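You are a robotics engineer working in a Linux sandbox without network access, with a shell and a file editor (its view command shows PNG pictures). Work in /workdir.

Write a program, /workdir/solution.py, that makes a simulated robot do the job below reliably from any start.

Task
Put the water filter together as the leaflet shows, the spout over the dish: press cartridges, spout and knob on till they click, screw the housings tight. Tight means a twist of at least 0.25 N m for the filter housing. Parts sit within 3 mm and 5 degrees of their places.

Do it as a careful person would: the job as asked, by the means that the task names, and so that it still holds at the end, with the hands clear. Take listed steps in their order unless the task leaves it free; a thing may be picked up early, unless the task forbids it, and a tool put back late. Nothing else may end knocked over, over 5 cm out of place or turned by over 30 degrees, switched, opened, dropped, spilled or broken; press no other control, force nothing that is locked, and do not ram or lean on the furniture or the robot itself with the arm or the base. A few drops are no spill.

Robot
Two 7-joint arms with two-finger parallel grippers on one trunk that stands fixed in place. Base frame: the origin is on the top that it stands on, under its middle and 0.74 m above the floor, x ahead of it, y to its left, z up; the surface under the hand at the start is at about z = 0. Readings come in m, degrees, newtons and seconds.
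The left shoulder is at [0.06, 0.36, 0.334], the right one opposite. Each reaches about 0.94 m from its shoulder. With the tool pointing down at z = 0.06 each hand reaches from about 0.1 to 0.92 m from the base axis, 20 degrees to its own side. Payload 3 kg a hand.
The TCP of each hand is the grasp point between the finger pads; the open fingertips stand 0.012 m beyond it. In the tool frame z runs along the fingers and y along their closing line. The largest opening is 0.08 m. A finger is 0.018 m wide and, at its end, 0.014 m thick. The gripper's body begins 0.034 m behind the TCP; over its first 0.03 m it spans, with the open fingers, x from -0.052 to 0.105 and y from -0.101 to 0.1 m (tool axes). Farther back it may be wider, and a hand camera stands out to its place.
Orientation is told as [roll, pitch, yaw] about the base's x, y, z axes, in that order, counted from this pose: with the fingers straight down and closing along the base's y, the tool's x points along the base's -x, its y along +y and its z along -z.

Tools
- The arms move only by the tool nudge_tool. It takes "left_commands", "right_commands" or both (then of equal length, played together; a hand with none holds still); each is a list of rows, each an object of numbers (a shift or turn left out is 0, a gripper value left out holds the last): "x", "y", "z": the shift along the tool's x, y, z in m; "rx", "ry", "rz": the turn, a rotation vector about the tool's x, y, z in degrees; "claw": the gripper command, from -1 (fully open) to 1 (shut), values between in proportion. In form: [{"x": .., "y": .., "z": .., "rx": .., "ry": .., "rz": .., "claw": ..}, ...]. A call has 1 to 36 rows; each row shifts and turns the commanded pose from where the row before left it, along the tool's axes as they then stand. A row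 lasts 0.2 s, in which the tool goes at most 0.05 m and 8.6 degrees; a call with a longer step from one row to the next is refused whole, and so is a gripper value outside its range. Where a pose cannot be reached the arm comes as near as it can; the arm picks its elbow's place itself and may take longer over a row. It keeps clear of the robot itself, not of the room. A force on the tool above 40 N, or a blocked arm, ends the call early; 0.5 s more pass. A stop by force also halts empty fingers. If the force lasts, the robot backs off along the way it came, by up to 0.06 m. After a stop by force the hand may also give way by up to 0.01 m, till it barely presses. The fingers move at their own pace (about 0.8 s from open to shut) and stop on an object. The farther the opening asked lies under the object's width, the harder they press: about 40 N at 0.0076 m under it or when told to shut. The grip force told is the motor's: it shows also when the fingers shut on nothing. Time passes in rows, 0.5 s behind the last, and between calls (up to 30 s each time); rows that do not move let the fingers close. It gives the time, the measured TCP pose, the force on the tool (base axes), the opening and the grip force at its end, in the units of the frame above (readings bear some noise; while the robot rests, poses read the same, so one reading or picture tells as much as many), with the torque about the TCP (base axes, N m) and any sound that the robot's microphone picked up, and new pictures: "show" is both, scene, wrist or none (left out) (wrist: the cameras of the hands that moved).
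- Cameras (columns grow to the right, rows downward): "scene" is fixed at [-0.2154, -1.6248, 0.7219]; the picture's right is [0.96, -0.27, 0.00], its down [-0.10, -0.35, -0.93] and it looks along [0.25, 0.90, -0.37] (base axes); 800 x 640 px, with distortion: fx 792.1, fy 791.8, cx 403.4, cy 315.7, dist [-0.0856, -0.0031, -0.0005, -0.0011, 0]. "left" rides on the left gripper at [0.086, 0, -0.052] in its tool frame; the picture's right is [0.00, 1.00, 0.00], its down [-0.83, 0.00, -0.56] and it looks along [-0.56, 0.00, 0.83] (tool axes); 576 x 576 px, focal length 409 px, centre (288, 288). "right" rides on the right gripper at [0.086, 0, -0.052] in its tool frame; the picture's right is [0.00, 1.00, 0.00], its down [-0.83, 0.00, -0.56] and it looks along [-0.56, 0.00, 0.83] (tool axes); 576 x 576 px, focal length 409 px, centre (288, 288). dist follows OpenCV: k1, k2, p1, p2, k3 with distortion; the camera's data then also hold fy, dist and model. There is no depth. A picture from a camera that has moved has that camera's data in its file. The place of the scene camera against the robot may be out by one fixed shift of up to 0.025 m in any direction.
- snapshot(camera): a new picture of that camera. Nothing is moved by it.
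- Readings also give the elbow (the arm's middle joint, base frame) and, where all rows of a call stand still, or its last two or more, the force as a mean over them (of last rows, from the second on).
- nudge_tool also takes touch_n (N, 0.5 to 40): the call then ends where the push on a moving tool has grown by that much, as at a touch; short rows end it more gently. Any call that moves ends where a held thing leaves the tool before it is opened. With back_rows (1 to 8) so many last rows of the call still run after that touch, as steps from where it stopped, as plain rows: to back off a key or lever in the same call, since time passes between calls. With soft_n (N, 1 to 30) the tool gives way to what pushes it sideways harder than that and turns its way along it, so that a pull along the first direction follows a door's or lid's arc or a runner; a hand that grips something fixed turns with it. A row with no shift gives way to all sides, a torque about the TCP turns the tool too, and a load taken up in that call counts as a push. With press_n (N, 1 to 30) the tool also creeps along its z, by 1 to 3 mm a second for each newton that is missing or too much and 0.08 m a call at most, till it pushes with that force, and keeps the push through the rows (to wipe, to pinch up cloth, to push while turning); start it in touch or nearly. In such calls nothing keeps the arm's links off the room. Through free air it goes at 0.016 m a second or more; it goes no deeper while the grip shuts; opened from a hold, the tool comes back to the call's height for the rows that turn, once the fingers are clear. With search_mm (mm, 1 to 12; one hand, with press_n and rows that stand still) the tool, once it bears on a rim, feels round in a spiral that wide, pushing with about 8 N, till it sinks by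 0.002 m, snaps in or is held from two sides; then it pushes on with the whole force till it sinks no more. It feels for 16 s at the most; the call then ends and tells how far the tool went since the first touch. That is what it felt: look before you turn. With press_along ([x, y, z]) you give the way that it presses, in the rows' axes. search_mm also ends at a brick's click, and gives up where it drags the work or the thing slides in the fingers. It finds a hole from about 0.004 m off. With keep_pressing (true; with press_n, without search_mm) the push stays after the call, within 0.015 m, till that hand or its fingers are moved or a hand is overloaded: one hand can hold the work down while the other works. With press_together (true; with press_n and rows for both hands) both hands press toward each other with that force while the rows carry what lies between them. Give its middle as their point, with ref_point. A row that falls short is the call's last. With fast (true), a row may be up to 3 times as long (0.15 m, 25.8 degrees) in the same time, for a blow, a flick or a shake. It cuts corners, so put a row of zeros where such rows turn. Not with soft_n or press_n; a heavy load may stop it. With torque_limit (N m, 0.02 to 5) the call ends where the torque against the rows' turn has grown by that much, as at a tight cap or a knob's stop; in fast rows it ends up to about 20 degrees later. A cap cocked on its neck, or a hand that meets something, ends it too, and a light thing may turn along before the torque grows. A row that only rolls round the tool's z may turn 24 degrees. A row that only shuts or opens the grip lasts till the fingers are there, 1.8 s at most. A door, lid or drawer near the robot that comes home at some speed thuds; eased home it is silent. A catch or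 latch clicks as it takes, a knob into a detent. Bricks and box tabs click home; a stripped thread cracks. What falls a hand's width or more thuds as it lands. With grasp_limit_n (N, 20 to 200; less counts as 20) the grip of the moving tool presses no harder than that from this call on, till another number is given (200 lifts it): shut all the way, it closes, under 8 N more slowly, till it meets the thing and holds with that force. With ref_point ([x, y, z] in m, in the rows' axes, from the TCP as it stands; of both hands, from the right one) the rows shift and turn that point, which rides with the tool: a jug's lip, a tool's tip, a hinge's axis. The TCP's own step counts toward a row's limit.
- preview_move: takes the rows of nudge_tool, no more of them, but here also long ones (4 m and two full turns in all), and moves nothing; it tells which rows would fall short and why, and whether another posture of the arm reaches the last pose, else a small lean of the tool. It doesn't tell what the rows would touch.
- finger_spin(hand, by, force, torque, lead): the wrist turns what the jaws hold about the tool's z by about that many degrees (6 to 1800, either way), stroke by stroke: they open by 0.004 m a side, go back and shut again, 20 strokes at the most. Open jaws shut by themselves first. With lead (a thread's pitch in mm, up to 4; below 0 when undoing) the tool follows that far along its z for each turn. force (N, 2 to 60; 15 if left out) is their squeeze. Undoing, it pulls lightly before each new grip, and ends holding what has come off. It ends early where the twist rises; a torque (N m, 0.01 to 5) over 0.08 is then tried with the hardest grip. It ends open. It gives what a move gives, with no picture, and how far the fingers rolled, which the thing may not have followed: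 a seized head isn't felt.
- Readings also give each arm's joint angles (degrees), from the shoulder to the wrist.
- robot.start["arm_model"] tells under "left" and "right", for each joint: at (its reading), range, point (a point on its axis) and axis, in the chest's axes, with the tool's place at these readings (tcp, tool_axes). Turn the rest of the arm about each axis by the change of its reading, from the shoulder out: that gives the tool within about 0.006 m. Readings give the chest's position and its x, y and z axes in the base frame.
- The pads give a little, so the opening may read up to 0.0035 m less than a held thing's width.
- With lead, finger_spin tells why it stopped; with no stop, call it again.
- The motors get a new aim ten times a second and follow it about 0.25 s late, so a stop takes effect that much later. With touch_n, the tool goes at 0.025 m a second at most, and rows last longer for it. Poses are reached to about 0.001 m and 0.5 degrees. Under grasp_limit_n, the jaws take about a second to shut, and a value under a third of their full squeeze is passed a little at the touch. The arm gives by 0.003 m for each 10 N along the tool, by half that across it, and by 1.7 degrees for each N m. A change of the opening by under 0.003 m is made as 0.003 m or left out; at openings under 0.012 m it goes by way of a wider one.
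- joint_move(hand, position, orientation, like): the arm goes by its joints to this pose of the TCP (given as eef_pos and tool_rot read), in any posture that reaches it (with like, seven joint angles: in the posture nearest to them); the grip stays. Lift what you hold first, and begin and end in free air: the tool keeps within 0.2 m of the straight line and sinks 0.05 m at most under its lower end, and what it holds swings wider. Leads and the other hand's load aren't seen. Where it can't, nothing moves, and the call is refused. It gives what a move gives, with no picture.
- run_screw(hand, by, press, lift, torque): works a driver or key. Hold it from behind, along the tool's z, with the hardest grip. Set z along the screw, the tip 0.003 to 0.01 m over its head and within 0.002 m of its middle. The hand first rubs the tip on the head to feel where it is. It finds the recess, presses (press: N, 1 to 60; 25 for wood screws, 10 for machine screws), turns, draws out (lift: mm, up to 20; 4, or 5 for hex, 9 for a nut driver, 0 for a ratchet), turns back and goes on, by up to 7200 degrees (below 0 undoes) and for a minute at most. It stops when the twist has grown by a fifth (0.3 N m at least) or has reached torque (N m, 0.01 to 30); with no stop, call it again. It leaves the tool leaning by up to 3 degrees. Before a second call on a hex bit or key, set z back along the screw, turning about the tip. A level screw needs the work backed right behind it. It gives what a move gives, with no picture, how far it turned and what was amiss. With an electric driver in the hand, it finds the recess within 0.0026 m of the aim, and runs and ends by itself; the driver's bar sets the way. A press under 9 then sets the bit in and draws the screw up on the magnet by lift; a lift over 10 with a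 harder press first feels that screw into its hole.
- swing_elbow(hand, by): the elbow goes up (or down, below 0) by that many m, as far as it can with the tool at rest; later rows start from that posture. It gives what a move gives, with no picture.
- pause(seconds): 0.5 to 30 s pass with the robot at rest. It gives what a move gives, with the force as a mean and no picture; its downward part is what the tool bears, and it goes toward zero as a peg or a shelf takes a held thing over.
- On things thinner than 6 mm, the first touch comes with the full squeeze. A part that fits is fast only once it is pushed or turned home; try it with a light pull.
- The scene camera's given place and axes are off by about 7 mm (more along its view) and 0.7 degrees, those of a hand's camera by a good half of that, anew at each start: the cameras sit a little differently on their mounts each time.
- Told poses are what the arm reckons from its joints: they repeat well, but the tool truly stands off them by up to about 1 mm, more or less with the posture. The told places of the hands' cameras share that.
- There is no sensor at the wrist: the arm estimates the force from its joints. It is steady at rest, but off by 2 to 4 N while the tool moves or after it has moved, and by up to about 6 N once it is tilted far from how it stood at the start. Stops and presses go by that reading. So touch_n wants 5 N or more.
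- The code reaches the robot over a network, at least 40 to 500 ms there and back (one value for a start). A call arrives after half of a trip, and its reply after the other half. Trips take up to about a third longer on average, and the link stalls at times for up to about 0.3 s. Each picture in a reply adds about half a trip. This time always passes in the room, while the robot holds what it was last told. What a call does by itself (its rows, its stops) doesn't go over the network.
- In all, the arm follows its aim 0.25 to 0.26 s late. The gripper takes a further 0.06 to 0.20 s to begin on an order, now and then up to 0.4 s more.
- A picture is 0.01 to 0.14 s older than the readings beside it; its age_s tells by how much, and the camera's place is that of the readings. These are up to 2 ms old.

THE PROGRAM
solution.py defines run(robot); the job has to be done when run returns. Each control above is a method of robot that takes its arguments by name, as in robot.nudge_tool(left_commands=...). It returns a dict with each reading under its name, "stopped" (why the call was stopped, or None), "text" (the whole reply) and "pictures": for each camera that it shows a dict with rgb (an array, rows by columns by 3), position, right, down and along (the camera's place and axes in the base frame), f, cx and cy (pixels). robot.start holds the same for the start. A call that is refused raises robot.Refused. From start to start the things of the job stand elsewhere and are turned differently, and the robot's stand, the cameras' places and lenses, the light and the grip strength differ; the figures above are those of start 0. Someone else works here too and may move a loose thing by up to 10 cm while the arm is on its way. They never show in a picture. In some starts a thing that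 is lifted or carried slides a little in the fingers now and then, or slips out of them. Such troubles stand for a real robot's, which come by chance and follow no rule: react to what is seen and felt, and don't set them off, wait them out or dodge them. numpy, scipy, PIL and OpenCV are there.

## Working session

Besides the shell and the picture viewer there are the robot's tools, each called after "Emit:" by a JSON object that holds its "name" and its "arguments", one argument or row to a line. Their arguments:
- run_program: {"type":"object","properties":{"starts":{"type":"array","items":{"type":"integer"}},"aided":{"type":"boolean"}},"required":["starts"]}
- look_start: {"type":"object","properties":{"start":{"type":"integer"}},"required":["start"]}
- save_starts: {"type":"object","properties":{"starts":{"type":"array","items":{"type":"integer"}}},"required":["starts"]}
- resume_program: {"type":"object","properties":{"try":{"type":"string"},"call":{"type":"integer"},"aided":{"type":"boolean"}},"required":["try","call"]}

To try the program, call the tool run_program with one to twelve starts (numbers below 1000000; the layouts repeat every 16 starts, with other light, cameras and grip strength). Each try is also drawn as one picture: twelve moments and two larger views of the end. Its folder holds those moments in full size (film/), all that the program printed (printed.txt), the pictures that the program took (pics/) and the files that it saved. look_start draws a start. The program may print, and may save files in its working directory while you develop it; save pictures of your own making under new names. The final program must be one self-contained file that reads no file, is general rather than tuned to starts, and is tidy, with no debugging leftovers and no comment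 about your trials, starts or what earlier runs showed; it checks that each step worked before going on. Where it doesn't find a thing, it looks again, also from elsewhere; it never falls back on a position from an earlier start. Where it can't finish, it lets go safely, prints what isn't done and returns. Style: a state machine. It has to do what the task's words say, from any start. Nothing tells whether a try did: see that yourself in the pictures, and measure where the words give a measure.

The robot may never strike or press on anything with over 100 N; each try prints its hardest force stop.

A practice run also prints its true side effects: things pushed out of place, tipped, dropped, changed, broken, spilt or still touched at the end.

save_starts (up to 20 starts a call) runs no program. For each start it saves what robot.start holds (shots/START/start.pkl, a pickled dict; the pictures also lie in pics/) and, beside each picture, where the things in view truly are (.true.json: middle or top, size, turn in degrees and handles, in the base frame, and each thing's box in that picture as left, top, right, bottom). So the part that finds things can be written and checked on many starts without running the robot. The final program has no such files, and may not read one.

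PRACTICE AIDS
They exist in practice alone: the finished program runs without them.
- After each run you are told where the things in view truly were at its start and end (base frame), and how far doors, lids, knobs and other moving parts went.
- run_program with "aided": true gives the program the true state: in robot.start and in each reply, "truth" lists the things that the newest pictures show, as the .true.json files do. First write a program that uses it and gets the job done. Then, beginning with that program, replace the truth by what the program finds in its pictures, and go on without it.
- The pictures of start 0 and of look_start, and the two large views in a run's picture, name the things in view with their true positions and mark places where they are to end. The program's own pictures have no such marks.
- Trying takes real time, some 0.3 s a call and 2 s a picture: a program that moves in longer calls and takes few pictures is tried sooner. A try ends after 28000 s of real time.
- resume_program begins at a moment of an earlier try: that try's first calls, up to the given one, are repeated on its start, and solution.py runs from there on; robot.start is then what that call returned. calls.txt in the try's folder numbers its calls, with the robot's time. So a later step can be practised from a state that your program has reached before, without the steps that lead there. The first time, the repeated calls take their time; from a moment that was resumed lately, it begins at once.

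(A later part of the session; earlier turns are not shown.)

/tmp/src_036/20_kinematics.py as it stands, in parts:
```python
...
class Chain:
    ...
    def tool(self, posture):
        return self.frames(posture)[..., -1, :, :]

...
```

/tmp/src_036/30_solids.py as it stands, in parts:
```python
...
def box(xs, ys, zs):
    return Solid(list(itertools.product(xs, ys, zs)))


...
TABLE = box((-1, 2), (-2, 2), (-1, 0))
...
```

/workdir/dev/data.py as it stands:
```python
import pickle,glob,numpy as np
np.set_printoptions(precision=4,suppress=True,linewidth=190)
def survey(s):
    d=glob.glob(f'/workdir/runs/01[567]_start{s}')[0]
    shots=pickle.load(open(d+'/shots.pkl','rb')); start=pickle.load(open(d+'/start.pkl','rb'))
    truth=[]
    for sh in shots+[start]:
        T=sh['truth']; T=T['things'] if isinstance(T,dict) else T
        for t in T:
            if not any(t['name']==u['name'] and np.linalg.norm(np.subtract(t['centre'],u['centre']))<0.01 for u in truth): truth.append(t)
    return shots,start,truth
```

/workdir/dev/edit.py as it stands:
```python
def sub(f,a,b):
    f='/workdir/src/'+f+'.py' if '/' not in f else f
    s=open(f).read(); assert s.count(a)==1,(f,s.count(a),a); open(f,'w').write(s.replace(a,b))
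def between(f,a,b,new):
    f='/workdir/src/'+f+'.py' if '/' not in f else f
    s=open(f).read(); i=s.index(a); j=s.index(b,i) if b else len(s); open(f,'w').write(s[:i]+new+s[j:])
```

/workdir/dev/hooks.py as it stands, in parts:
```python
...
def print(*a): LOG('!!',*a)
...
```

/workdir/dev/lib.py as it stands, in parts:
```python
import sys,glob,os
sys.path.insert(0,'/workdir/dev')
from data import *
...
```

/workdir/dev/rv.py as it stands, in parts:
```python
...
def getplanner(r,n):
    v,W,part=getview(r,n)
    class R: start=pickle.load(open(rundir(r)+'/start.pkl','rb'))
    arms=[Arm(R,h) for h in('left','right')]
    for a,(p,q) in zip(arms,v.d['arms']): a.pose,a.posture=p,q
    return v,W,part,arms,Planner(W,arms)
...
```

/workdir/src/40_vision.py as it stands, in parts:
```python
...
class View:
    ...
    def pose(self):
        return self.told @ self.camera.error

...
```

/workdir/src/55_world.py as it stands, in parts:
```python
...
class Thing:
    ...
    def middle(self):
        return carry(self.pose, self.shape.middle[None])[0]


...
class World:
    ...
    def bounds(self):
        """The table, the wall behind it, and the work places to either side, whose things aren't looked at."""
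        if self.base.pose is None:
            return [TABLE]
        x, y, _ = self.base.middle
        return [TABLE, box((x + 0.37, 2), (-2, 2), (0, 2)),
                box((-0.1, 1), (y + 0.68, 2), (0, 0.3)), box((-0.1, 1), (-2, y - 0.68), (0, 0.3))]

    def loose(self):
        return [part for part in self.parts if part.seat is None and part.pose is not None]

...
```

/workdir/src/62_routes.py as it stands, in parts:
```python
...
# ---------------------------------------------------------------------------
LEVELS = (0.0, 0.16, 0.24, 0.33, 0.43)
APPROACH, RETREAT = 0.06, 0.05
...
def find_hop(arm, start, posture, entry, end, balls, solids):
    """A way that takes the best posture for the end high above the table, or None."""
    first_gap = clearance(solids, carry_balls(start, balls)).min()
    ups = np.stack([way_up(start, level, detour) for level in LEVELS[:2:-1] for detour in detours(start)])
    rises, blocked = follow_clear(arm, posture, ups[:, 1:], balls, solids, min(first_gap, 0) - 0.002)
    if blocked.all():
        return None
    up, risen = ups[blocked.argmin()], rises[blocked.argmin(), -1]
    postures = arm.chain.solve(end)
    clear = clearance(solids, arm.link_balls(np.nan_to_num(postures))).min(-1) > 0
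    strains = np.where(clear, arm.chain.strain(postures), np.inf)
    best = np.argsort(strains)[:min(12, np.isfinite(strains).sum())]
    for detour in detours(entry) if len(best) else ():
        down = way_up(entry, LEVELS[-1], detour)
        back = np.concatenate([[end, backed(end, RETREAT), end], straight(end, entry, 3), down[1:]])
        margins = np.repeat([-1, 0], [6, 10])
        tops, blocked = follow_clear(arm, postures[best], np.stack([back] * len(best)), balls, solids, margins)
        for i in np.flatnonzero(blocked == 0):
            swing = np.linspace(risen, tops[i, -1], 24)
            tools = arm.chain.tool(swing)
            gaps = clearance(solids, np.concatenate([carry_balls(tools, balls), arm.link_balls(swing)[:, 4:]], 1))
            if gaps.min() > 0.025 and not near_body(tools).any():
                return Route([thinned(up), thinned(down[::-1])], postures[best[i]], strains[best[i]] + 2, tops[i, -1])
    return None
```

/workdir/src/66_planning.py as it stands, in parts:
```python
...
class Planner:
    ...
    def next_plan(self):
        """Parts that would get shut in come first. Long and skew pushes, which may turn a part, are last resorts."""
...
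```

```bash
cd /workdir; cat src/45_shapes.py; cat src/60_arm.py
```

```text
# ---------------------------------------------------------------------------
# The things on the table. A part's frame lies in the middle of the end that
# goes down when it is fitted, with z up along its axis.
# ---------------------------------------------------------------------------
DECK, NECK_TOP = 0.030, 0.0525
NECKS = [(0.008, y) for y in (0.140, 0.055, -0.030)]
LABELS = [(-0.041, y) for _, y in NECKS]
RECESS, SPOUT_POST, KNOB_POST = (-0.021, -0.102), (0.034, -0.102), (0.020, -0.158)
UPRIGHT = np.eye(4)
MIXES = {"red": (1, -0.5, -0.5), "green": (-0.5, 1, -0.5), "blue": (-1, 0, 1), "wood": (1, 0, -1),
         "white": GREY, "black": tuple(-share for share in GREY), "busy": GREY}


def rectangle(x, y, z, half_x, half_y):
    return [(x + i * half_x, y + j * half_y, z) for i, j in ((-1, -1), (1, -1), (1, 1), (-1, 1))]


def chamfered(radius, height, foot, head):
    """The profile of a cylinder whose rims are cut back by so much."""
    return [(0, 0), (radius - foot, 0), (radius, foot), (radius, height - head), (radius - head, height), (0, height)]


class Shape:
    """What a thing looks like: its colour cue, its solids and the ways it can lie (pose, headings)."""

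    def __init__(self, name, cue, solids, lies):
        self.name, self.cue, self.solids, self.lies = name, cue, solids, lies
        self.mix, self.signed, self.shiny = MIXES[cue], cue not in ("busy", "white"), False
        self.contrast, self.tolerance = 6 if cue in ("white", "black", "busy") else 10, 0.0006
        corners = np.vstack([solid.corners for solid in solids])
        self.middle = (corners.min(0) + corners.max(0)) / 2

    def creases(self, eye):
        """The lines in view that lie within the outline."""
        return []


class Fixture(Shape):
    """A shape whose outline is a fixed set of lines."""

    def __init__(self, name, cue, solids, headings, lines, inside, outside):
        super().__init__(name, cue, solids, [(UPRIGHT, headings)])
        self.signed, self.lines = False, joined(lines)
        self.inside, self.outside = joined(inside)[0], joined(outside)[0]

    def probes(self, lie):
        """Points that bear the shape's cue, and points round it that don't."""
        return self.inside, self.outside

    def outline(self, eye):
        return self.lines


class Round(Shape):
    """A turned shape.

    Its profile runs in (radius, z) from the inside of its foot outward, up and inward.
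    Seams are circles that show on its flank; plate is the radius of one on its top.
    """

    def __init__(self, name, cue, profile, rolls=True, seams=(), plate=None):
        self.profile, self.seams, self.plate = np.array(profile, float), seams, plate
        self.radius, self.height = self.profile.max(0).tolist()
        self.flipped = shift(z=self.height) @ turn(0, 180)
        self.lying = shift(z=self.radius) @ turn(1, 90) @ shift(z=-self.height / 2)
        super().__init__(name, cue, [post(0, 0, 0, self.height, self.radius)],
                         [(UPRIGHT, [0])] + [(self.lying, range(0, 180, 10))] * rolls)
        size = min(self.radius, self.height / 2)
        spread = circle(0, 0, 0, self.radius - size, 1 if size == self.radius else 24)
        levels = np.linspace(size, self.height - size, 1 + math.ceil((self.height - 2 * size) / size * 1.5))
        self.balls = np.array([(x, y, z, size) for x, y, _ in spread for z in levels])

    def leaning(self, degrees):
        """The pose in which it leans by that much on one of its rims."""
        pose = turn(1, degrees)
        return moved(pose, -carry(pose, self.solids[0].corners)[:, 2].min() * UP)

    def probes(self, lie):
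        if lie is self.lying:
            inside = [trace(rectangle(0, 0, self.radius, self.height / 2 - 0.004, self.radius * share), 0.008)
                      for share in (0.2, 0.75)]
            outside = [trace(rectangle(0, 0, self.radius, self.height / 2 + 0.009, self.radius + 0.007), 0.008)]
        elif lie is self.flipped or self.profile[0, 0] > 0:
            inside = [trace(circle(0, 0, self.height, self.radius - 0.0025), 0.006)]
            outside = [trace(circle(0, 0, self.height, self.radius + step), 0.01) for step in (-0.013, 0.008)]
        else:
            inside = [trace(circle(0, 0, z, self.radius * share), 0.008)
                      for z, share in ((self.height, 0.3), (self.height, 0.75), (self.height / 2, 0.6))]
            outside = [trace(circle(0, 0, self.height, self.radius + 0.008), 0.008)]
        return joined(inside)[0], joined(outside)[0]

    @cached_property
    def outward(self):
        return circle(0, 0, 0, 1, max(24, round(1600 * self.radius)))

    def outline(self, eye):
        """The rims and flanks that part the faces turned to the eye from the others."""
        out, lines = self.outward, []
        radii, heights = self.profile.T
        facing = ((out @ eye - radii[:-1, None]) * np.diff(heights)[:, None]
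                  - ((eye[2] - heights[:-1]) * np.diff(radii))[:, None]) > 0
        for i in range(int(radii[0] == 0), len(facing)):
            if not (self.plate and eye[2] > self.height and heights[i] == self.height):
                way = facing[i - 1].astype(int) - facing[i]
                rim, along = out * radii[i] + UP * heights[i], np.cross(UP, out) * way[:, None]
                lines.append((rim[way != 0], along[way != 0]))
            if heights[i + 1] - heights[i] > 0.004 and np.hypot(*eye[:2]) > radii[i] * 1.05:
                for side in (1, -1):
                    angle = math.atan2(eye[1], eye[0]) + side * math.acos(radii[i] / np.hypot(*eye[:2]))
                    ends = [(radii[i] * math.cos(angle), radii[i] * math.sin(angle), z) for z in heights[i:i + 2]]
                    lines.append(trace(ends[::-side], 0.003, closed=False))
        return joined(lines)

    def creases(self, eye):
        out = self.outward
        front = out[out @ eye > self.radius]
        lines = [(front * radius + UP * z, np.cross(UP, front)) for radius, z in self.seams
                 if 0.003 < z < self.height - 0.003 or (eye[2] - z) * (z - self.height / 2) > 0]
        if self.plate and eye[2] > self.height:
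            lines += [(out * self.plate + UP * self.height, np.cross(UP, out))] * 2
        return lines


class Grille(Round):
    """The dish with its slots, which run along x."""

    def __init__(self, dish):
        super().__init__(dish.name, dish.cue, dish.profile, plate=dish.plate)
        end = circle(0, 0, self.height, 0.00125, 12)[np.arange(-3, 4)]
        self.slots = [np.vstack([end + (half, 0, 0), (end + (half, 0, 0)) * [-1, -1, 1]]) + (0, 0.0058 * row, 0)
                      for row, half in enumerate((0.0101, 0.0153, 0.0179, 0.0187, 0.0179, 0.0153, 0.0101), -3)]
        self.marks = [trace(slot, 0.003) for slot in self.slots]

    def creases(self, eye):
        return super().creases(eye) + self.marks


class Spout(Shape):
    """A collar and a bent tube; the hook points along -x."""

    def __init__(self):
        self.radius, self.height, self.gauge, self.loop = 0.013, 0.15, 0.004, shift(-0.028, 0, 0.118)
        self.collar = Round("collar", "busy", chamfered(self.radius, 0.04, 0.0005, 0.0015))
        self.tube = trace(self.spine(5), 0.003, False)
        spine = self.spine(30)
        lying = [shift(-0.075, 0, 0.013) @ turn(1, 93.6) @ turn(2, side) for side in (90, -90)]
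        super().__init__("spout", "busy", self.collar.solids + [rod(a, b, 0.0045) for a, b in zip(spine, spine[1:])],
                         [(lie, range(0, 360, 5)) for lie in lying] + [(UPRIGHT, range(0, 360, 15))])
        self.shiny, self.tolerance = True, 0.001
        self.balls = np.vstack([self.collar.balls, np.insert(self.tube[0][::3], 3, self.gauge, 1)])

    def spine(self, step):
        """The tube's middle line, with a corner every so many degrees of the hook."""
        hook = origin(self.loop @ turn(1, -np.arange(0, 181, step)) @ shift(0.028))
        return np.vstack([[0, 0, 0.04], hook, hook[-1] - 0.01 * UP])

    def probes(self, lie):
        points, along = (column[::3] for column in self.tube)
        across = np.cross(along, [0, 1, 0]) if lie[2, 2] < 0.5 else np.array([0, 1, 0])
        collar = np.array([(x, 0, z) for x in (-0.007, 0.007) for z in (0.005, 0.015, 0.025, 0.035)])
        outside = [points + 0.013 * across, points - 0.013 * across, collar * [3.2, 1, 1]]
        return carry(lie, np.vstack([points, collar])), carry(lie, np.vstack(outside))

    def outline(self, eye):
        points, along = self.tube
        across = unit(np.cross(along, eye - points)) * self.gauge
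        clear = np.abs((unit(eye - points) * along).sum(1)) < 0.93
        flanks = [((points + side * across)[clear], -side * along[clear]) for side in (1, -1)]
        points, along = joined([self.collar.outline(eye)] + flanks)
        shown = ~np.any([solid.hides(eye, points, 0.02) for solid in self.solids], 0)
        return points[shown], along[shown]


def on_leaflet(*spots):
    """Points of the leaflet's slanted face, given across it and up it."""
    return [(up * 0.5, across, up * 0.866) for across, up in spots]


BASE = Fixture(
    "base", "white",
    [box((-0.058, 0.058), (-0.185, 0.185), (0, DECK)), box((-0.013, 0.013), (-0.208, 0.208), (0, 0.007)),
     post(*SPOUT_POST, DECK, 0.0503, 0.006), post(*KNOB_POST, DECK, 0.044, 0.005)]
    + [post(*neck, DECK, NECK_TOP, 0.0235) for neck in NECKS],
    range(-60, 61, 2),
    [trace(rectangle(0, 0, DECK, 0.058, 0.185), 0.008), trace(circle(*RECESS, DECK, 0.0293, 72), 0.006)]
    + [trace(rectangle(*label, DECK, 0.0097, 0.025), 0.006) for label in LABELS]
    + [trace(circle(*neck, NECK_TOP, 0.020, 72), 0.005) for neck in NECKS],
    [trace(rectangle(0, 0, DECK, 0.05, 0.177), 0.03)], [trace(rectangle(0, 0, DECK, 0.07, 0.2), 0.03)])
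DECK_TOP = box((-0.054, 0.054), (-0.181, 0.181), (DECK - 0.001, DECK))
DECK_MARKS = [post(*RECESS, 0.022, DECK, 0.031)] + [
    box((x - 0.011, x + 0.011), (y - 0.026, y + 0.026), (DECK - 0.001, DECK)) for x, y in LABELS]
RULES = ([trace(on_leaflet((-0.202, up), (0.202, up)), 0.012, False) for up in (0.001, 0.010, 0.097, 0.185)]
         + [trace(on_leaflet((y, 0.010), (y, 0.185)), 0.012, False)
            for y in (-0.21, -0.202, -0.0675, 0.0675, 0.202, 0.21)])
LEAFLET = Fixture(
    "leaflet", "busy", [Solid([(x, y, z) for y in (-0.21, 0.21) for x, z in ((0, 0), (0.153, 0.265), (0.193, 0))])],
    range(-45, 46, 1), RULES, RULES + [trace(on_leaflet((-0.19, 0.045), (0.19, 0.045)), 0.012, False)],
    [trace([(-0.014, -0.21, 0), (-0.014, 0.21, 0)], 0.012, False)]
    + [trace(on_leaflet((y, 0), (y, 0.15)), 0.012, False) for y in (-0.225, 0.225)])
REST = Fixture(
    "spout rest", "wood",
    [box((-0.045, 0.045), (-0.035, 0.035), (0, 0.008)), box((-0.025, 0.025), (-0.006, 0.006), (0, 0.028))],
    range(0, 180, 6), [trace(rectangle(0, 0, 0.008, 0.045, 0.035), 0.005)],
    [trace(rectangle(0, 0, 0.008, 0.04, 0.03), 0.01)], [trace(rectangle(0, 0, 0.008, 0.051, 0.041), 0.01)])

RING = Round("seal ring", "red", [(0.0249, 0), (0.0293, 0), (0.0293, 0.008), (0.0249, 0.008), (0.0249, 0)], rolls=False)
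CARTRIDGES = [Round(f"{colour} cartridge", colour, chamfered(0.0171, 0.085, 0.0008, 0.0006),
                    seams=[(0.0167, 0.0004), (0.0167, 0.0847)]) for colour in ("white", "black", "green")]
HOUSING = Round("housing", "blue", chamfered(0.0282, 0.098, 0.0001, 0.0022), seams=[(0.028, 0.016), (0.028, 0.09)])
DISH = Round("dish", "busy", chamfered(0.028, 0.02, 0.001, 0.001), plate=0.025)
DISH.lies.append((DISH.flipped, [0]))  # Of its plain underside, only the rim stands out.
GRILLE = Grille(DISH)
KNOB = Round("knob", "blue", chamfered(0.0145, 0.026, 0.0002, 0.002))
SPOUT = Spout()
# ---------------------------------------------------------------------------
# One arm: its body, its readings and its moves.
# ---------------------------------------------------------------------------
class Halt(Exception):
    """A move didn't go as planned; the text tells how."""


PALM = np.vstack([
    balls_at((-0.012, 0.012), np.linspace(-0.095, 0.095, 11), -0.042, 0.011),
    balls_at(0, np.linspace(-0.08, 0.08, 5), -0.075, 0.031), balls_at(0, (-0.065, 0.065), -0.128, 0.034),
    [(-0.04, 0, -0.064, 0.022), (0.094, 0, -0.064, 0.026), (0.06, 0, -0.08, 0.015)],
    balls_at(0, 0, (-0.13, -0.17, -0.21, -0.25), 0.05)])
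FINGER_BALLS = np.vstack([
    balls_at((-0.008, 0.008), (0.001, 0.013), 0.011, 0.001), balls_at((-0.004, 0.004), (0.005, 0.009), 0.006, 0.005),
    [(0, 0.007, -0.003, 0.009), (0, 0.01, -0.014, 0.01), (0, 0.014, -0.026, 0.013)]])
# The right arm's links; the left arm is its mirror image.
LINK_BALLS = {
    2: np.array([(0, 0, -0.1, 0.065), (0.0825, 0.055, 0, 0.065), (0.0825, -0.055, 0, 0.065)]),
    3: np.array([(-0.0825, 0.09, 0, 0.065)]),
    4: np.array([(0, 0, -0.23, 0.065), (0, 0.05, -0.16, 0.05), (0, 0.08, -0.08, 0.04), (0, 0.07, 0, 0.055)]),
    5: np.array([(0, 0, 0, 0.058), (0.05, 0.01, 0, 0.055)])}
# How far these points of the hand stay from the middle of an arm's column.
BODY_GUARD = np.vstack([balls_at(0, (-0.055, 0, 0.055), -0.055, 0.157), balls_at(0, 0, (-0.14, -0.2), 0.16),
                        balls_at(0.086, 0, -0.052, 0.118)])


def near_body(tools):
    """Whether the hand is nearer to an arm's column than the robot allows."""
    points = carry(tools, BODY_GUARD[:, :3])
    return ((length(from_column(points)) < BODY_GUARD[:, 3]) & (points[..., 2] < 0.45)).any(-1)


def hand_balls(width):
    finger = FINGER_BALLS + [0, width / 2, 0, 0]
    return np.vstack([finger, finger * [1, -1, 1, 1], PALM])


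def tips_height(tools, width):
    balls = carry_balls(tools, hand_balls(width)[:-len(PALM)])
    return (balls[..., 2] - balls[..., 3]).min(-1)


class Arm:
    def __init__(self, robot, hand):
        self.robot, self.hand, self.side = robot, hand, 1 if hand == "left" else -1
        self.chain = Chain(robot.start["arm_model"][hand], np.array(robot.start["chest position"]))
        self.camera, self.clicked, self.stuck = Camera(), False, False
        self.park = shift(0.25, 0.72 * self.side, 0.46) @ turn(2, 50 * self.side) @ TOOL_DOWN
        self.read(robot.start)

    def read(self, reply):
        rotation = Rotation.from_euler("xyz", reply[f"{self.hand}_tool_rot"], degrees=True).as_matrix()
        self.pose = make_pose(reply[f"{self.hand}_eef_pos"], rotation) @ TOOL_DOWN
        self.posture = self.chain.posture(np.array(reply[f"{self.hand}_joint angles"]))
        self.width = reply[f"{self.hand}_width"]
        heard = reply.get("text", "").partition("heard:")[2].partition("\n")[0]
        if "snap" in heard or "pop" in heard:
            self.clicked = heard.rfind("snap") > heard.rfind("pop")
        return reply

    @property
    def parked(self):
        return length(origin(self.pose) - origin(self.park)) < 0.05

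    def easiest(self, pose):
        postures = self.chain.solve(pose)
        return postures[self.chain.strain(postures).argmin()]

    def link_balls(self, postures):
        frames = self.chain.frames(postures)
        return np.concatenate([carry_balls(frames[..., i, :, :], balls * [1, 1 if i % 2 else -self.side, 1, 1])
                               for i, balls in LINK_BALLS.items()], -2)

    def rows(self, poses):
        steps = invert(np.concatenate([self.pose[None], poses[:-1]])) @ poses
        numbers = np.hstack([origin(steps), np.degrees(turn_between(np.eye(4), steps))])
        return [dict(zip(("x", "y", "z", "rx", "ry", "rz"), row)) for row in numbers.tolist()]

    def nudge(self, rows, **options):
        return self.read(self.robot.nudge_tool(**{f"{self.hand}_commands": rows}, **options))

    def in_reach(self, poses, *onward):
        """Asks the robot whether the arm can follow the poses without meeting its own body."""
        marks = np.unique(np.linspace(0, len(poses) - 1, 24).round().astype(int))
        reply = self.robot.preview_move(**{f"{self.hand}_commands": self.rows(np.array([*poses[marks], *onward]))})
        return "every row is in reach" in reply["text"]

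    def travel(self, poses, exactly=True):
        rows = self.rows(np.concatenate([line(self.pose, poses[0], 0.048, 8.4), poses[1:]])) + [{}, {}]
        for first in range(0, len(rows), 36):
            reply = self.nudge(rows[first:first + 36])
            if reply["stopped"]:
                raise Halt(reply["stopped"])
        if exactly and differ(self.pose, poses[-1], 0.012, 3.5):
            raise Halt("the arm fell short")

    def go(self, pose, step=0.03):
        self.travel(line(self.pose, pose, step))

    def rise(self, height):
        self.go(moved(self.pose, height * UP))

    def follow(self, route, *onward):
        """Takes the route, after making sure that the arm can go on to the poses behind it."""
        for leg in route.legs:
            last = leg is route.legs[-1]
            if last and route.hop is not None:
                stages = math.ceil(np.abs(route.hop - self.posture).max())
                for posture in np.linspace(self.posture, route.hop, stages + 1)[1:]:
                    self.hop(posture)
            if not self.in_reach(leg, *onward * last):
                raise Halt("the way is out of reach")
            self.travel(leg)

    def hop(self, posture):
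        """Changes to another posture, high above the table."""
        pose = self.chain.tool(posture)
        angles = Rotation.from_matrix((pose @ TOOL_DOWN)[:3, :3]).as_euler("xyz", degrees=True)
        reply = self.robot.joint_move(hand=self.hand, position=origin(pose).tolist(), orientation=angles.tolist(),
                                      like=self.chain.readings(posture).tolist())
        if self.read(reply)["stopped"]:
            raise Halt(reply["stopped"])

    def feel(self, pose, step=0.01, force=7):
        """Moves to the pose or until the hand meets something. Returns how far it fell short."""
        step = max(step, length(origin(pose) - origin(self.pose)) / 30)
        self.nudge(self.rows(line(self.pose, pose, step)), touch_n=force)
        return float(length(origin(pose) - origin(self.pose)))

    def press(self, force, **options):
        """Presses straight down, then takes most of the strain off the arm again."""
        self.nudge([{}] * 8, press_n=force, press_along=(-UP @ self.pose[:3, :3]).tolist(), **options)
        if not options:
            self.nudge(self.rows(moved(self.pose, 0.0002 * force * UP)[None]))

    def twist(self, degrees, torque):
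        """Turns a housing along its thread. Returns how far, and whether it stopped at that torque."""
        lead = math.copysign(3, degrees)
        text = self.read(self.robot.finger_spin(hand=self.hand, by=degrees, force=15, torque=torque, lead=lead))["text"]
        return float(text.partition("fingers rolled:")[2].split()[0]), "rose to the torque" in text

    def grip(self, width, seconds=0.2):
        """Opens or shuts the fingers, and waits so long."""
        self.nudge([{"claw": float(np.clip(1 - width / 0.04, -1, 1))}] + [{}] * round(seconds / 0.2))

    def holds(self, width):
        return self.width > 0.002 and abs(self.width - width) < 0.0045

    def look(self):
        picture = self.robot.snapshot(camera=self.hand)["pictures"][self.hand]
        return View(picture, self.camera, self.pose, self.width)
```

```bash
cd /workdir; cat > /tmp/e1.py <<'E'
import sys; sys.path.insert(0,'/workdir/dev')
from edit import *
sub('55_world','''        x, y, _ = self.base.middle
        return [TABLE, box((x + 0.37, 2), (-2, 2), (0, 2)),
''','''        x, y, _ = self.base.middle
        back = max([x + 0.37] + [solid.high[0] + 0.005 for part in self.loose() for solid in part.solids])
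        return [TABLE, box((back, 2), (-2, 2), (0, 2)),
''')
E
python3 /tmp/e1.py; cat dev/lib.py | head -30; cat dev/why.py; ls runs | tail -14; grep -v seatfit runs/042_start157/log.txt | tail -50
```

```text
import sys,glob,os
sys.path.insert(0,'/workdir/dev')
from data import *
for f in sorted(glob.glob('/workdir/src/*.py')): exec(compile(open(f).read().replace('        part.put(found)\n','        self.debug=[(best,found)]; part.put(found)\n'),f,'exec'))
def tool_of(st,h): return make_pose(st[h+'_eef_pos'],Rotation.from_euler('xyz',st[h+'_tool_rot'],degrees=True).as_matrix())@TOOL_DOWN
def views_of(shots,cams=None):
    cams=cams or {'left':Camera(),'right':Camera()}; out=[]
    for sh in shots:
        h,p=next(iter(sh['pictures'].items())); v=View(p,cams[h],tool_of(sh['state'],h),sh['state'][h+'_width']); v.hand=h; out.append(v)
    return out,cams
def crop(v,c,half,scale,pts=(),cols=((0,0,255),(0,255,255),(0,255,0),(255,0,255))):
    u=v.project(np.array([c],float))[0]; M=np.array([[-scale,0,(u[0]+half)*scale],[0,-scale,(u[1]+half)*scale]])
    im=cv2.warpAffine(v.rgb[...,::-1].copy(),M,(int(2*half*scale),)*2,flags=cv2.INTER_CUBIC)
    for P,col in zip(pts,cols):
        if len(P):
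            for q in v.project(P)@M[:,:2].T+M[:,2]:
                if np.abs(q).max()<1e4: cv2.circle(im,tuple(np.round(q*16).astype(int)),10,col,-1,cv2.LINE_AA,4)
    return im
def tile(ims,cols,out='/workdir/v/a.png'):
    H=max(a.shape[0] for a in ims);W=max(a.shape[1] for a in ims); o=np.zeros((H*((len(ims)+cols-1)//cols),W*cols,3),np.uint8)
    for i,a in enumerate(ims):
        if a.ndim==2: a=cv2.cvtColor(np.clip(a*255,0,255).astype(np.uint8),cv2.COLOR_GRAY2BGR)
        o[i//cols*H:i//cols*H+a.shape[0],i%cols*W:i%cols*W+a.shape[1]]=a
    cv2.imwrite(out,o)
def calibrated(s):
    import pickle
    cal=pickle.load(open('/workdir/dev/cal.pkl','rb'))
    shots,start,truth=survey(s); views,cams=views_of(shots)
    for h in cams: cams[h].error=cal[s][1][h]; cams[h].calibrated=True
    return views,cal[s][0],truth,start,shots
import sys; sys.path.insert(0,'/workdir/dev')
from plansim import *
def why(P,part,target,without=()):
    sol=P.solids(part,*without); grips=[g for g in GRIPS[part.shape] if g.fits or not target.seat]
    pk=P.picks(part,grips,sol)
    if not pk: print('  no picks'); return
    for a in P.arms:
        c=arm_costs(a,pk[1],pk[3],sol,250); out=[]
        for i in sorted(set(pk[0][np.isfinite(c)])):
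            g=grips[i]; pl=P.placings(a,part,g.tool,g,target,sol); cc=np.where(pk[0]==i,c,np.inf); k=cc.argmin()
            rt=P.route(a,moved(pk[1][k],APPROACH*UP),pk[1][k],hand_balls(pk[2][k]),sol+part.solids) if np.isfinite(pl).any() else 0
            out.append('%.0f/%d f%.1f p%.1f %s'%(g.tool[2,3]*1000,round(math.degrees(math.acos(-g.tool[2,2]))),cc[k],pl.min(),'' if rt==0 else 'R' if rt else 'noR'))
        print('  ',a.hand,len(pk[0]),' | '.join(out[:10]))
if __name__=='__main__':
    ims=[]
    for s in sys.argv[1:]:
        W,arms,P=stuck(int(s)+16); ims.append(top(W,sc=600))
        for part in W.due():
            print(s,part.shape.name,part.middle.round(3),part.pose[:3,2].round(2),'overlap %.4f'%W.overlap(part,part.pose))
            T=P.at_seat(W.seats_for(part)[0]) if upright(part.pose) else P.on_table(part,[(UPRIGHT,0)],0.065,P.solids(part))
            why(P,part,T)
    tile(ims,2)
041_start150
041_start151
042_start152
042_start153
042_start154
042_start155
042_start156
042_start157
042_start158
042_start159
042_start160
042_start161
042_start162
042_start163
   (v99 in approach)
LOOK_AGAIN
NO PLAN
NO PLAN
!! Setback: there is no way to the housing
   (v104 in choose)
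SURVEY
   hop err 1.0
   hop err 0.0
   orient housi -0.51
SURVEYED ['white', 'black', 'green'] missing [] base (410.3 130.2 -0.0) ['(-3.3 -0.3 -8.4)', '(1.3 -6.8 2.0)']
PLAN 1301s left housing at [0.735 0.471 0.052] grip z30 tilt 90 -> lie
   v119 appro d(-6.1 -0.5 -0.0) turn 0 sup 0.05 truth-fit (29.3 12.7 -24.3)
!! Setback: the housing isn't where it was
   (v120 in approach)
LOOK_AGAIN
NO PLAN
NO PLAN
!! Setback: there is no way to the housing
   (v125 in choose)
SURVEY
SURVEYED ['white', 'black', 'green'] missing ['housing'] base (410.3 130.2 -0.0) ['(-3.3 -0.3 -8.4)', '(1.3 -6.8 2.0)']
!! Setback: no housing is found
   (v140 in choose)
SURVEY
   hop err 1.0
   hop err 0.0
   orient housi 0.00
SURVEYED ['white', 'black', 'green'] missing [] base (410.3 130.2 -0.0) ['(-3.3 -0.3 -8.4)', '(1.3 -6.8 2.0)']
PLAN 1530s left housing at [0.733 0.469 0.049] grip z82 tilt 48 -> up
   v155 appro d(3.0 -1.7 0.0) turn 0 sup 0.08 truth-fit (21.7 15.5 -21.0)
   width 0.0000
!! Setback: the housing isn't in the fingers
   (v156 in grasp)
RECOVER
   feel off (-0.3 -0.4 -0.1)
LOOK_AGAIN
NO PLAN
   hop err 1.0
   hop err 0.0
   hop err 0.0
NO PLAN
!! Setback: there is no way to the housing
   (v161 in choose)
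LEAVE
!! Not done: a housing isn't fitted.
!! Not done: a dish isn't fitted.
!! Not done: a spout isn't fitted.
!! Not done: a knob isn't fitted.
END clock 1637 real 2212
```

```bash
cd /workdir; cat > /tmp/t157.py <<'E'
import sys; sys.path.insert(0,'/workdir/dev')
from rv import *
import time
v,W,part,arms,P=getplanner('042_start157',104)
print([(t.shape.name,t.middle.round(3),t.pose[:3,2].round(2)) for t in W.loose()])
print([ (x['name'],x['centre'],x.get('tilt')) for x in v.d['truth'] if 'hous' in x['name']])
t=time.time(); p=P.next_plan(); print(type(p),time.time()-t)
if p: print(p.arm.hand,p.part.shape.name,p.tool.round(3), getattr(p,'target',None) and p.target.places[0].round(2))
E
python3 /tmp/t157.py; python3 dev/rv.py 042_start157 100 101 102 103 119 155
```

```text
[('housing', array([0.758, 0.482, 0.028]), array([-0.89, -0.47,  0.  ])), ('knob', array([ 0.547, -0.135,  0.013]), array([-0.,  0.,  1.])), ('dish', array([ 0.2  , -0.229,  0.01 ]), array([0., 0., 1.])), ('spout', array([ 0.48 , -0.229,  0.016]), array([-0.95, -0.29, -0.14]))]
[('filter housing', [0.758, 0.483, 0.028], 90), ('filter housing', [0.418, 0.1, 0.087], 0), ('filter housing', [0.418, 0.27, 0.087], 0)]
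<class 'lib.Transfer'> 0.833066463470459
left housing [[-0.706 -0.449  0.547  0.729]
 [-0.518  0.855  0.034  0.468]
 [-0.483 -0.259 -0.837  0.03 ]
 [ 0.     0.     0.     1.   ]] [[1.   0.   0.   0.53]
 [0.   1.   0.   0.47]
 [0.   0.   1.   0.  ]
 [0.   0.   0.   1.  ]]
```

View /workdir/v/a.png

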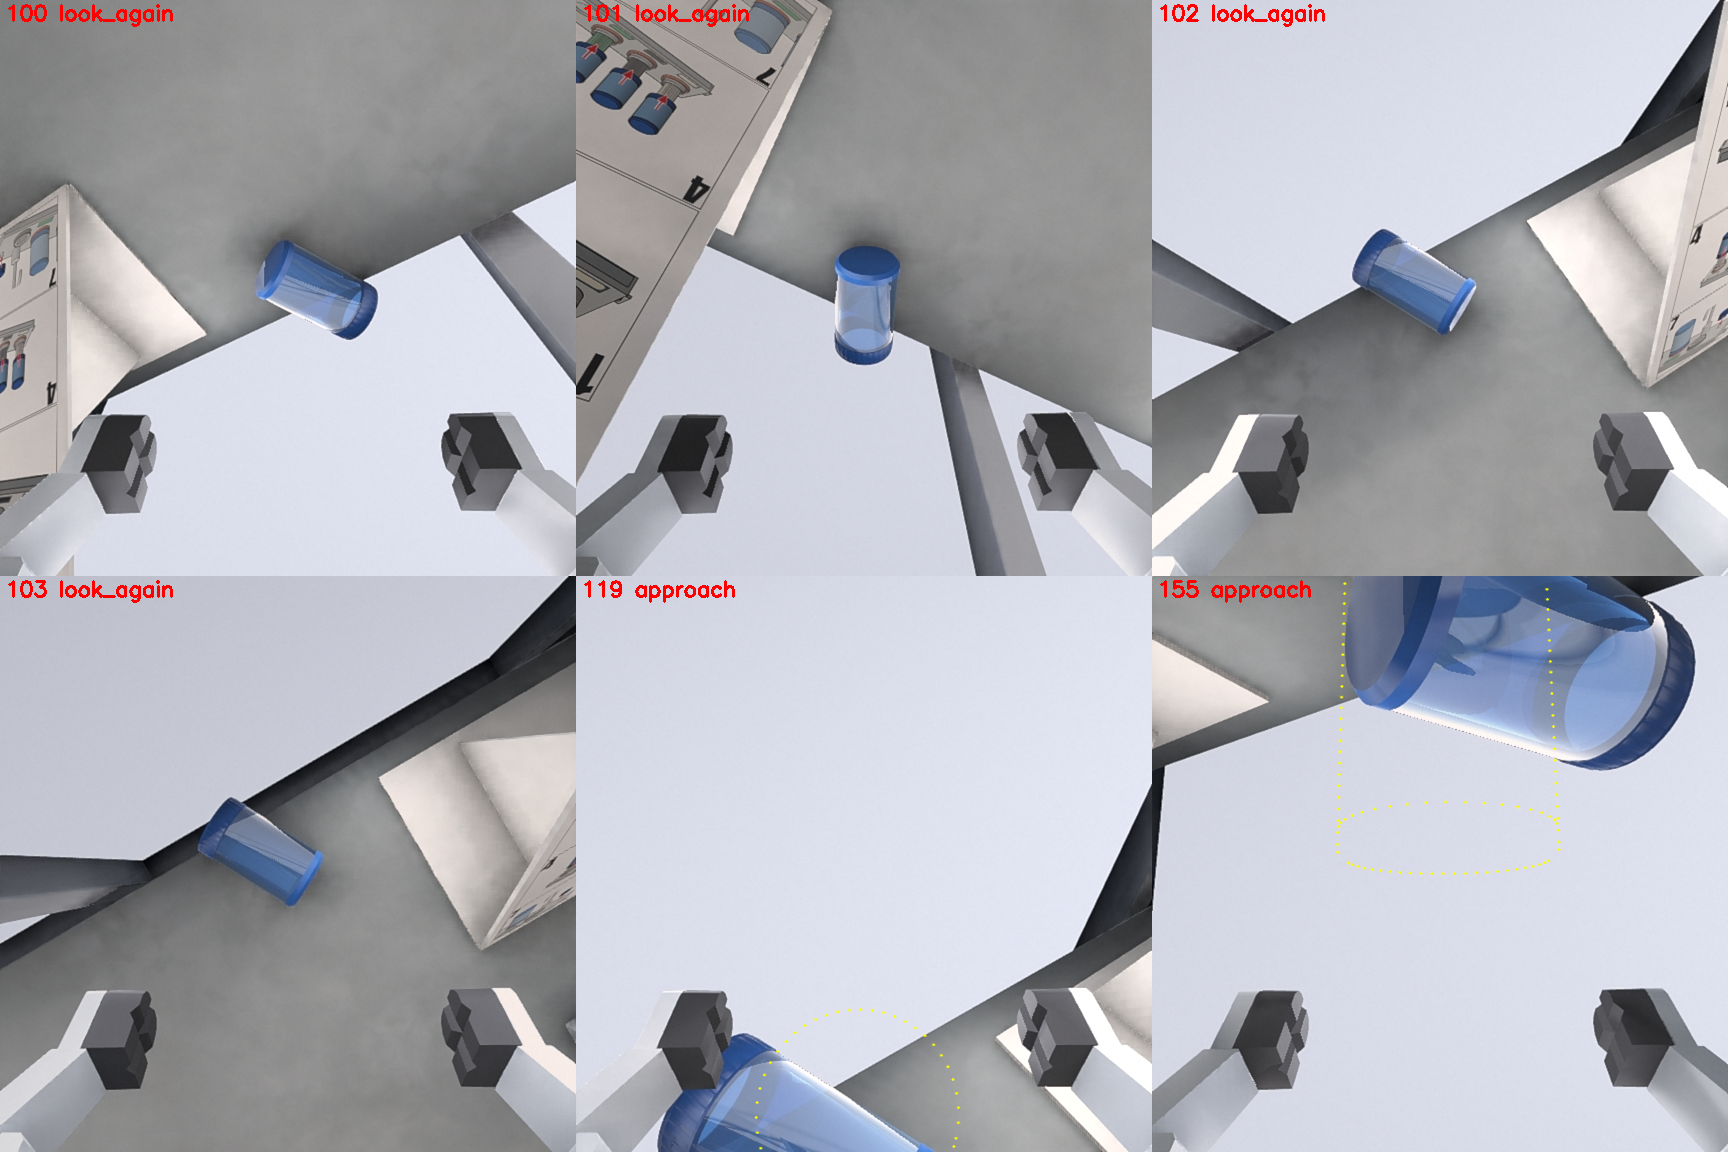

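```bash
cd /workdir; cat > /tmp/e2.py <<'E'
import sys; sys.path.insert(0,'/workdir/dev')
from edit import *
sub('62_routes','LEVELS = (0.0, 0.16, 0.24, 0.33, 0.43)','LEVELS = (0.0, 0.16, 0.21, 0.26, 0.33, 0.43)')
sub('62_routes','LEVELS[:2:-1]','LEVELS[:-3:-1]')
E
python3 /tmp/e2.py; grep -v seatfit runs/042_start158/log.txt | sed -n 30,175p | cut -c1-150
```

```text
   v29 fit seal  d(-0.3 0.1 0.5) rot[0 2 0] sup 0.93 truth-fit (-0.3 0.0 0.4)
   feel off (0.4 -0.1 1.1)
   v30 check d(-1.2 0.8 0.0) turn 0 sup 0.92 truth-fit (-0.8 -0.2 -0.0)
PLAN 278s left white cartridge at [0.383 0.324 0.017] grip z69 tilt 48 -> up
   hop err 1.0
   hop err 0.0
   v31 appro d(0.1 1.6 -0.0) turn 0 sup 0.99 truth-fit (-1.5 -0.8 -0.1)
   width 0.0337
   v32 fit white d(1.6 -0.2 -1.2) rot[ 0 -1  0] sup 1.00 truth-fit (-1.1 0.4 -0.6)
   feel off (-0.3 -1.0 6.8)
   v33 check d(-1.3 -0.6 -0.0) turn 0 sup 0.98 truth-fit (-0.7 0.2 0.5)
PLAN 332s right white cartridge at [0.389 0.309 0.042] grip z52 tilt 0 -> seat
   v34 appro d(-0.5 -0.7 0.0) turn 0 sup 0.85 truth-fit (-0.2 0.9 0.5)
   width 0.0330
   stopped: stopped in row 7 (right hand): the held thing left the tool; the commanded pose is now the measured one
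!! Setback: stopped in row 7 (right hand): the held thing left the tool; the commanded pose is now the measured one
   (v35 in grasp)
RECOVER
   feel off (0.5 -0.1 0.6)
LOOK_AGAIN
   hop err 3.0
   hop err 1.0
PLAN 404s left white cartridge at [0.397 0.309 0.042] grip z52 tilt 0 -> seat
   v40 appro d(-0.3 -0.2 -0.0) turn 0 sup 0.85 truth-fit (-1.4 0.5 0.5)
   width 0.0330
   stopped: stopped in row 11 (left hand): the held thing left the tool; the commanded pose is now the measured one
!! Setback: stopped in row 11 (left hand): the held thing left the tool; the commanded pose is now the measured one
   (v41 in carry)
RECOVER
   feel off (-0.8 -0.1 -0.1)
LOOK_AGAIN
SURVEY
SURVEYED ['white', 'black', 'green'] missing [] base (410.9 -70.6 0.0) ['(1.1 -0.4 -2.9)', '(0.7 -3.3 0.8)']
PLAN 519s push right green cartridge at [0.325 0.1   0.017] [-0.022 -0.046  0.   ] [-0.26  0.02 -0.97]
   width 0.0000
   v60 appro d(-1.1 0.1 0.0) turn 0 sup 0.82 truth-fit (0.1 0.7 -0.1)
   feel off (0.4 0.9 40.4)
!! Setback: the fingers met something
   (v61 in approach)
RECOVER
   width 0.0000
   feel off (-0.6 -0.5 -0.7)
LOOK_AGAIN
PLAN 590s push left green cartridge at [0.324 0.101 0.017] [-0.023 -0.046  0.   ] [-0.17  0.19 -0.97]
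   width 0.0000
   v66 appro d(0.9 -0.6 0.0) turn 0 sup 0.65 truth-fit (-1.3 1.0 -0.1)
   orient green 0.00
   feel off (0.5 -1.1 40.4)
!! Setback: the fingers met something
   (v67 in approach)
RECOVER
   width 0.0000
   feel off (-1.2 0.2 -1.1)
LOOK_AGAIN
PLAN 660s push right green cartridge at [0.325 0.1   0.017] [-0.022 -0.046  0.   ] [-0.26  0.02 -0.97]
   width 0.0000
   v72 appro d(-1.0 -0.3 0.0) turn 0 sup 0.83 truth-fit (0.0 0.9 -0.1)
   feel off (0.8 0.6 39.7)
!! Setback: the fingers met something
   (v73 in approach)
RECOVER
   width 0.0000
   feel off (-0.6 -0.4 0.1)
LOOK_AGAIN
PLAN 707s push left green cartridge at [0.324 0.101 0.017] [-0.023 -0.046  0.   ] [-0.17  0.19 -0.97]
   width 0.0000
   v78 appro d(1.0 -0.6 0.0) turn 0 sup 0.71 truth-fit (-1.3 0.9 -0.1)
   orient green 0.00
   feel off (-0.0 -0.5 40.6)
!! Setback: the fingers met something
   (v79 in approach)
RECOVER
   width 0.0000
   feel off (0.0 0.6 0.0)
LOOK_AGAIN
PLAN 776s push right green cartridge at [0.325 0.101 0.017] [-0.023 -0.046  0.   ] [-0.26  0.02 -0.97]
   width 0.0000
   v84 appro d(-1.3 0.0 -0.0) turn 0 sup 0.88 truth-fit (0.2 0.4 -0.1)
   feel off (-0.1 -0.2 37.5)
!! Setback: the fingers met something
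   (v85 in approach)
RECOVER
   width 0.0000
   feel off (0.2 -0.2 0.5)
LOOK_AGAIN
PLAN 823s push left green cartridge at [0.324 0.101 0.017] [-0.023 -0.046 -0.   ] [-0.17  0.19 -0.97]
   width 0.0000
   v90 appro d(1.4 -0.6 0.0) turn 0 sup 0.72 truth-fit (-1.5 1.1 -0.1)
   orient green 0.00
   feel off (-0.1 0.2 40.1)
!! Setback: the fingers met something
   (v91 in approach)
RECOVER
   width 0.0000
   feel off (0.2 -0.5 -0.3)
LOOK_AGAIN
PLAN 891s right housing at [0.304 0.196 0.028] grip z82 tilt 90 -> lie
   v96 appro d(0.0 0.0 0.0) turn 0 sup 0.00 truth-fit (20.3 -94.6 -11.2)
!! Setback: the housing isn't where it was
   (v97 in approach)
LOOK_AGAIN
   hop err 0.0
   hop err 0.0
   hop err 1.0
   hop err 3.0
PLAN 973s right housing at [0.406 0.178 0.028] grip z68 tilt 75 -> lie
   v106 appro d(0.1 0.8 -0.0) turn 0 sup 0.90 truth-fit (-0.6 -0.9 -1.2)
   width 0.0547
   v107 fit housi d(-0.2 -0.3 -0.3) rot[0 0 0] sup 0.89 truth-fit (0.0 -0.4 -0.9)
   feel off (0.1 -0.2 5.8)
   v108 check d(5.9 -4.9 0.0) turn 0 sup 0.90 truth-fit (0.1 -0.4 -0.2)
PLAN 1018s push right green cartridge at [0.325 0.1   0.017] [ 0.023  0.046 -0.   ] [ 0.  0. -1.]
   width 0.0000
   v109 appro d(-0.4 0.2 -0.0) turn 0 sup 0.74 truth-fit (-0.3 0.5 -0.1)
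   feel off (-0.5 -0.1 -0.4)
LOOK_AGAIN
PLAN 1088s left green cartridge at [0.332 0.144 0.017] grip z55 tilt 60 -> up
   v114 appro d(-0.2 -0.2 -0.0) turn 0 sup 0.84 truth-fit (-0.3 0.8 -0.1)
   width 0.0320
   v115 fit green d(-1.4 0.1 0.4) rot[0 0 0] sup 0.45 truth-fit (-1.4 0.7 1.1)
   feel off (-0.4 -0.2 4.7)
   v116 check d(0.0 0.3 -0.0) turn 0 sup 0.74 truth-fit (-1.0 0.4 0.5)
PLAN 1128s left green cartridge at [0.53  0.29  0.042] grip z52 tilt 0 -> seat
   v117 appro d(0.2 -0.2 -0.0) turn 0 sup 0.79 truth-fit (-1.2 0.6 0.5)
   width 0.0332
   v118 fit green d(-0.3 0.3 -0.4) rot[0 0 0] sup 0.91 truth-fit (-1.3 1.8 -0.4)
   feel off (0.1 -0.5 12.9)
   press 15  h 5.5 
   press 22  h 4.4 
   heard: snap
   press 30  h 0.6 
PLAN 1169s left housing at [ 0.186 -0.069  0.028] grip z82 tilt 75 -> lie
   v120 appro d(-0.3 -0.0 -0.0) turn 0 sup 0.69 truth-fit (-0.8 1.2 -0.2)
   width 0.0553
   v121 fit housi d(0.1 -0.0 -1.0) rot[0 1 0] sup 0.86 truth-fit (-0.8 0.5 -0.3)
   feel off (0.1 -1.2 5.8)
   v122 check d(-9.4 -3.7 -0.0) turn 0 sup 0.90 truth-fit (-1.6 0.3 -0.2)
PLAN 1211s left black cartridge at [0.174 0.038 0.017] grip z55 tilt 60 -> up
   v123 appro d(0.5 1.0 -0.0) turn 0 sup 0.83 truth-fit (-1.1 0.2 -0.1)
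   width 0.0321
   stopped: stopped in row 5 (left hand): the held thing left the tool; the commanded pose is now the measured one
!! Setback: stopped in row 5 (left hand): the held thing left the tool; the commanded pose is now the measured one
   (v124 in grasp)
RECOVER
   feel off (0.2 0.5 -0.3)
LOOK_AGAIN
```

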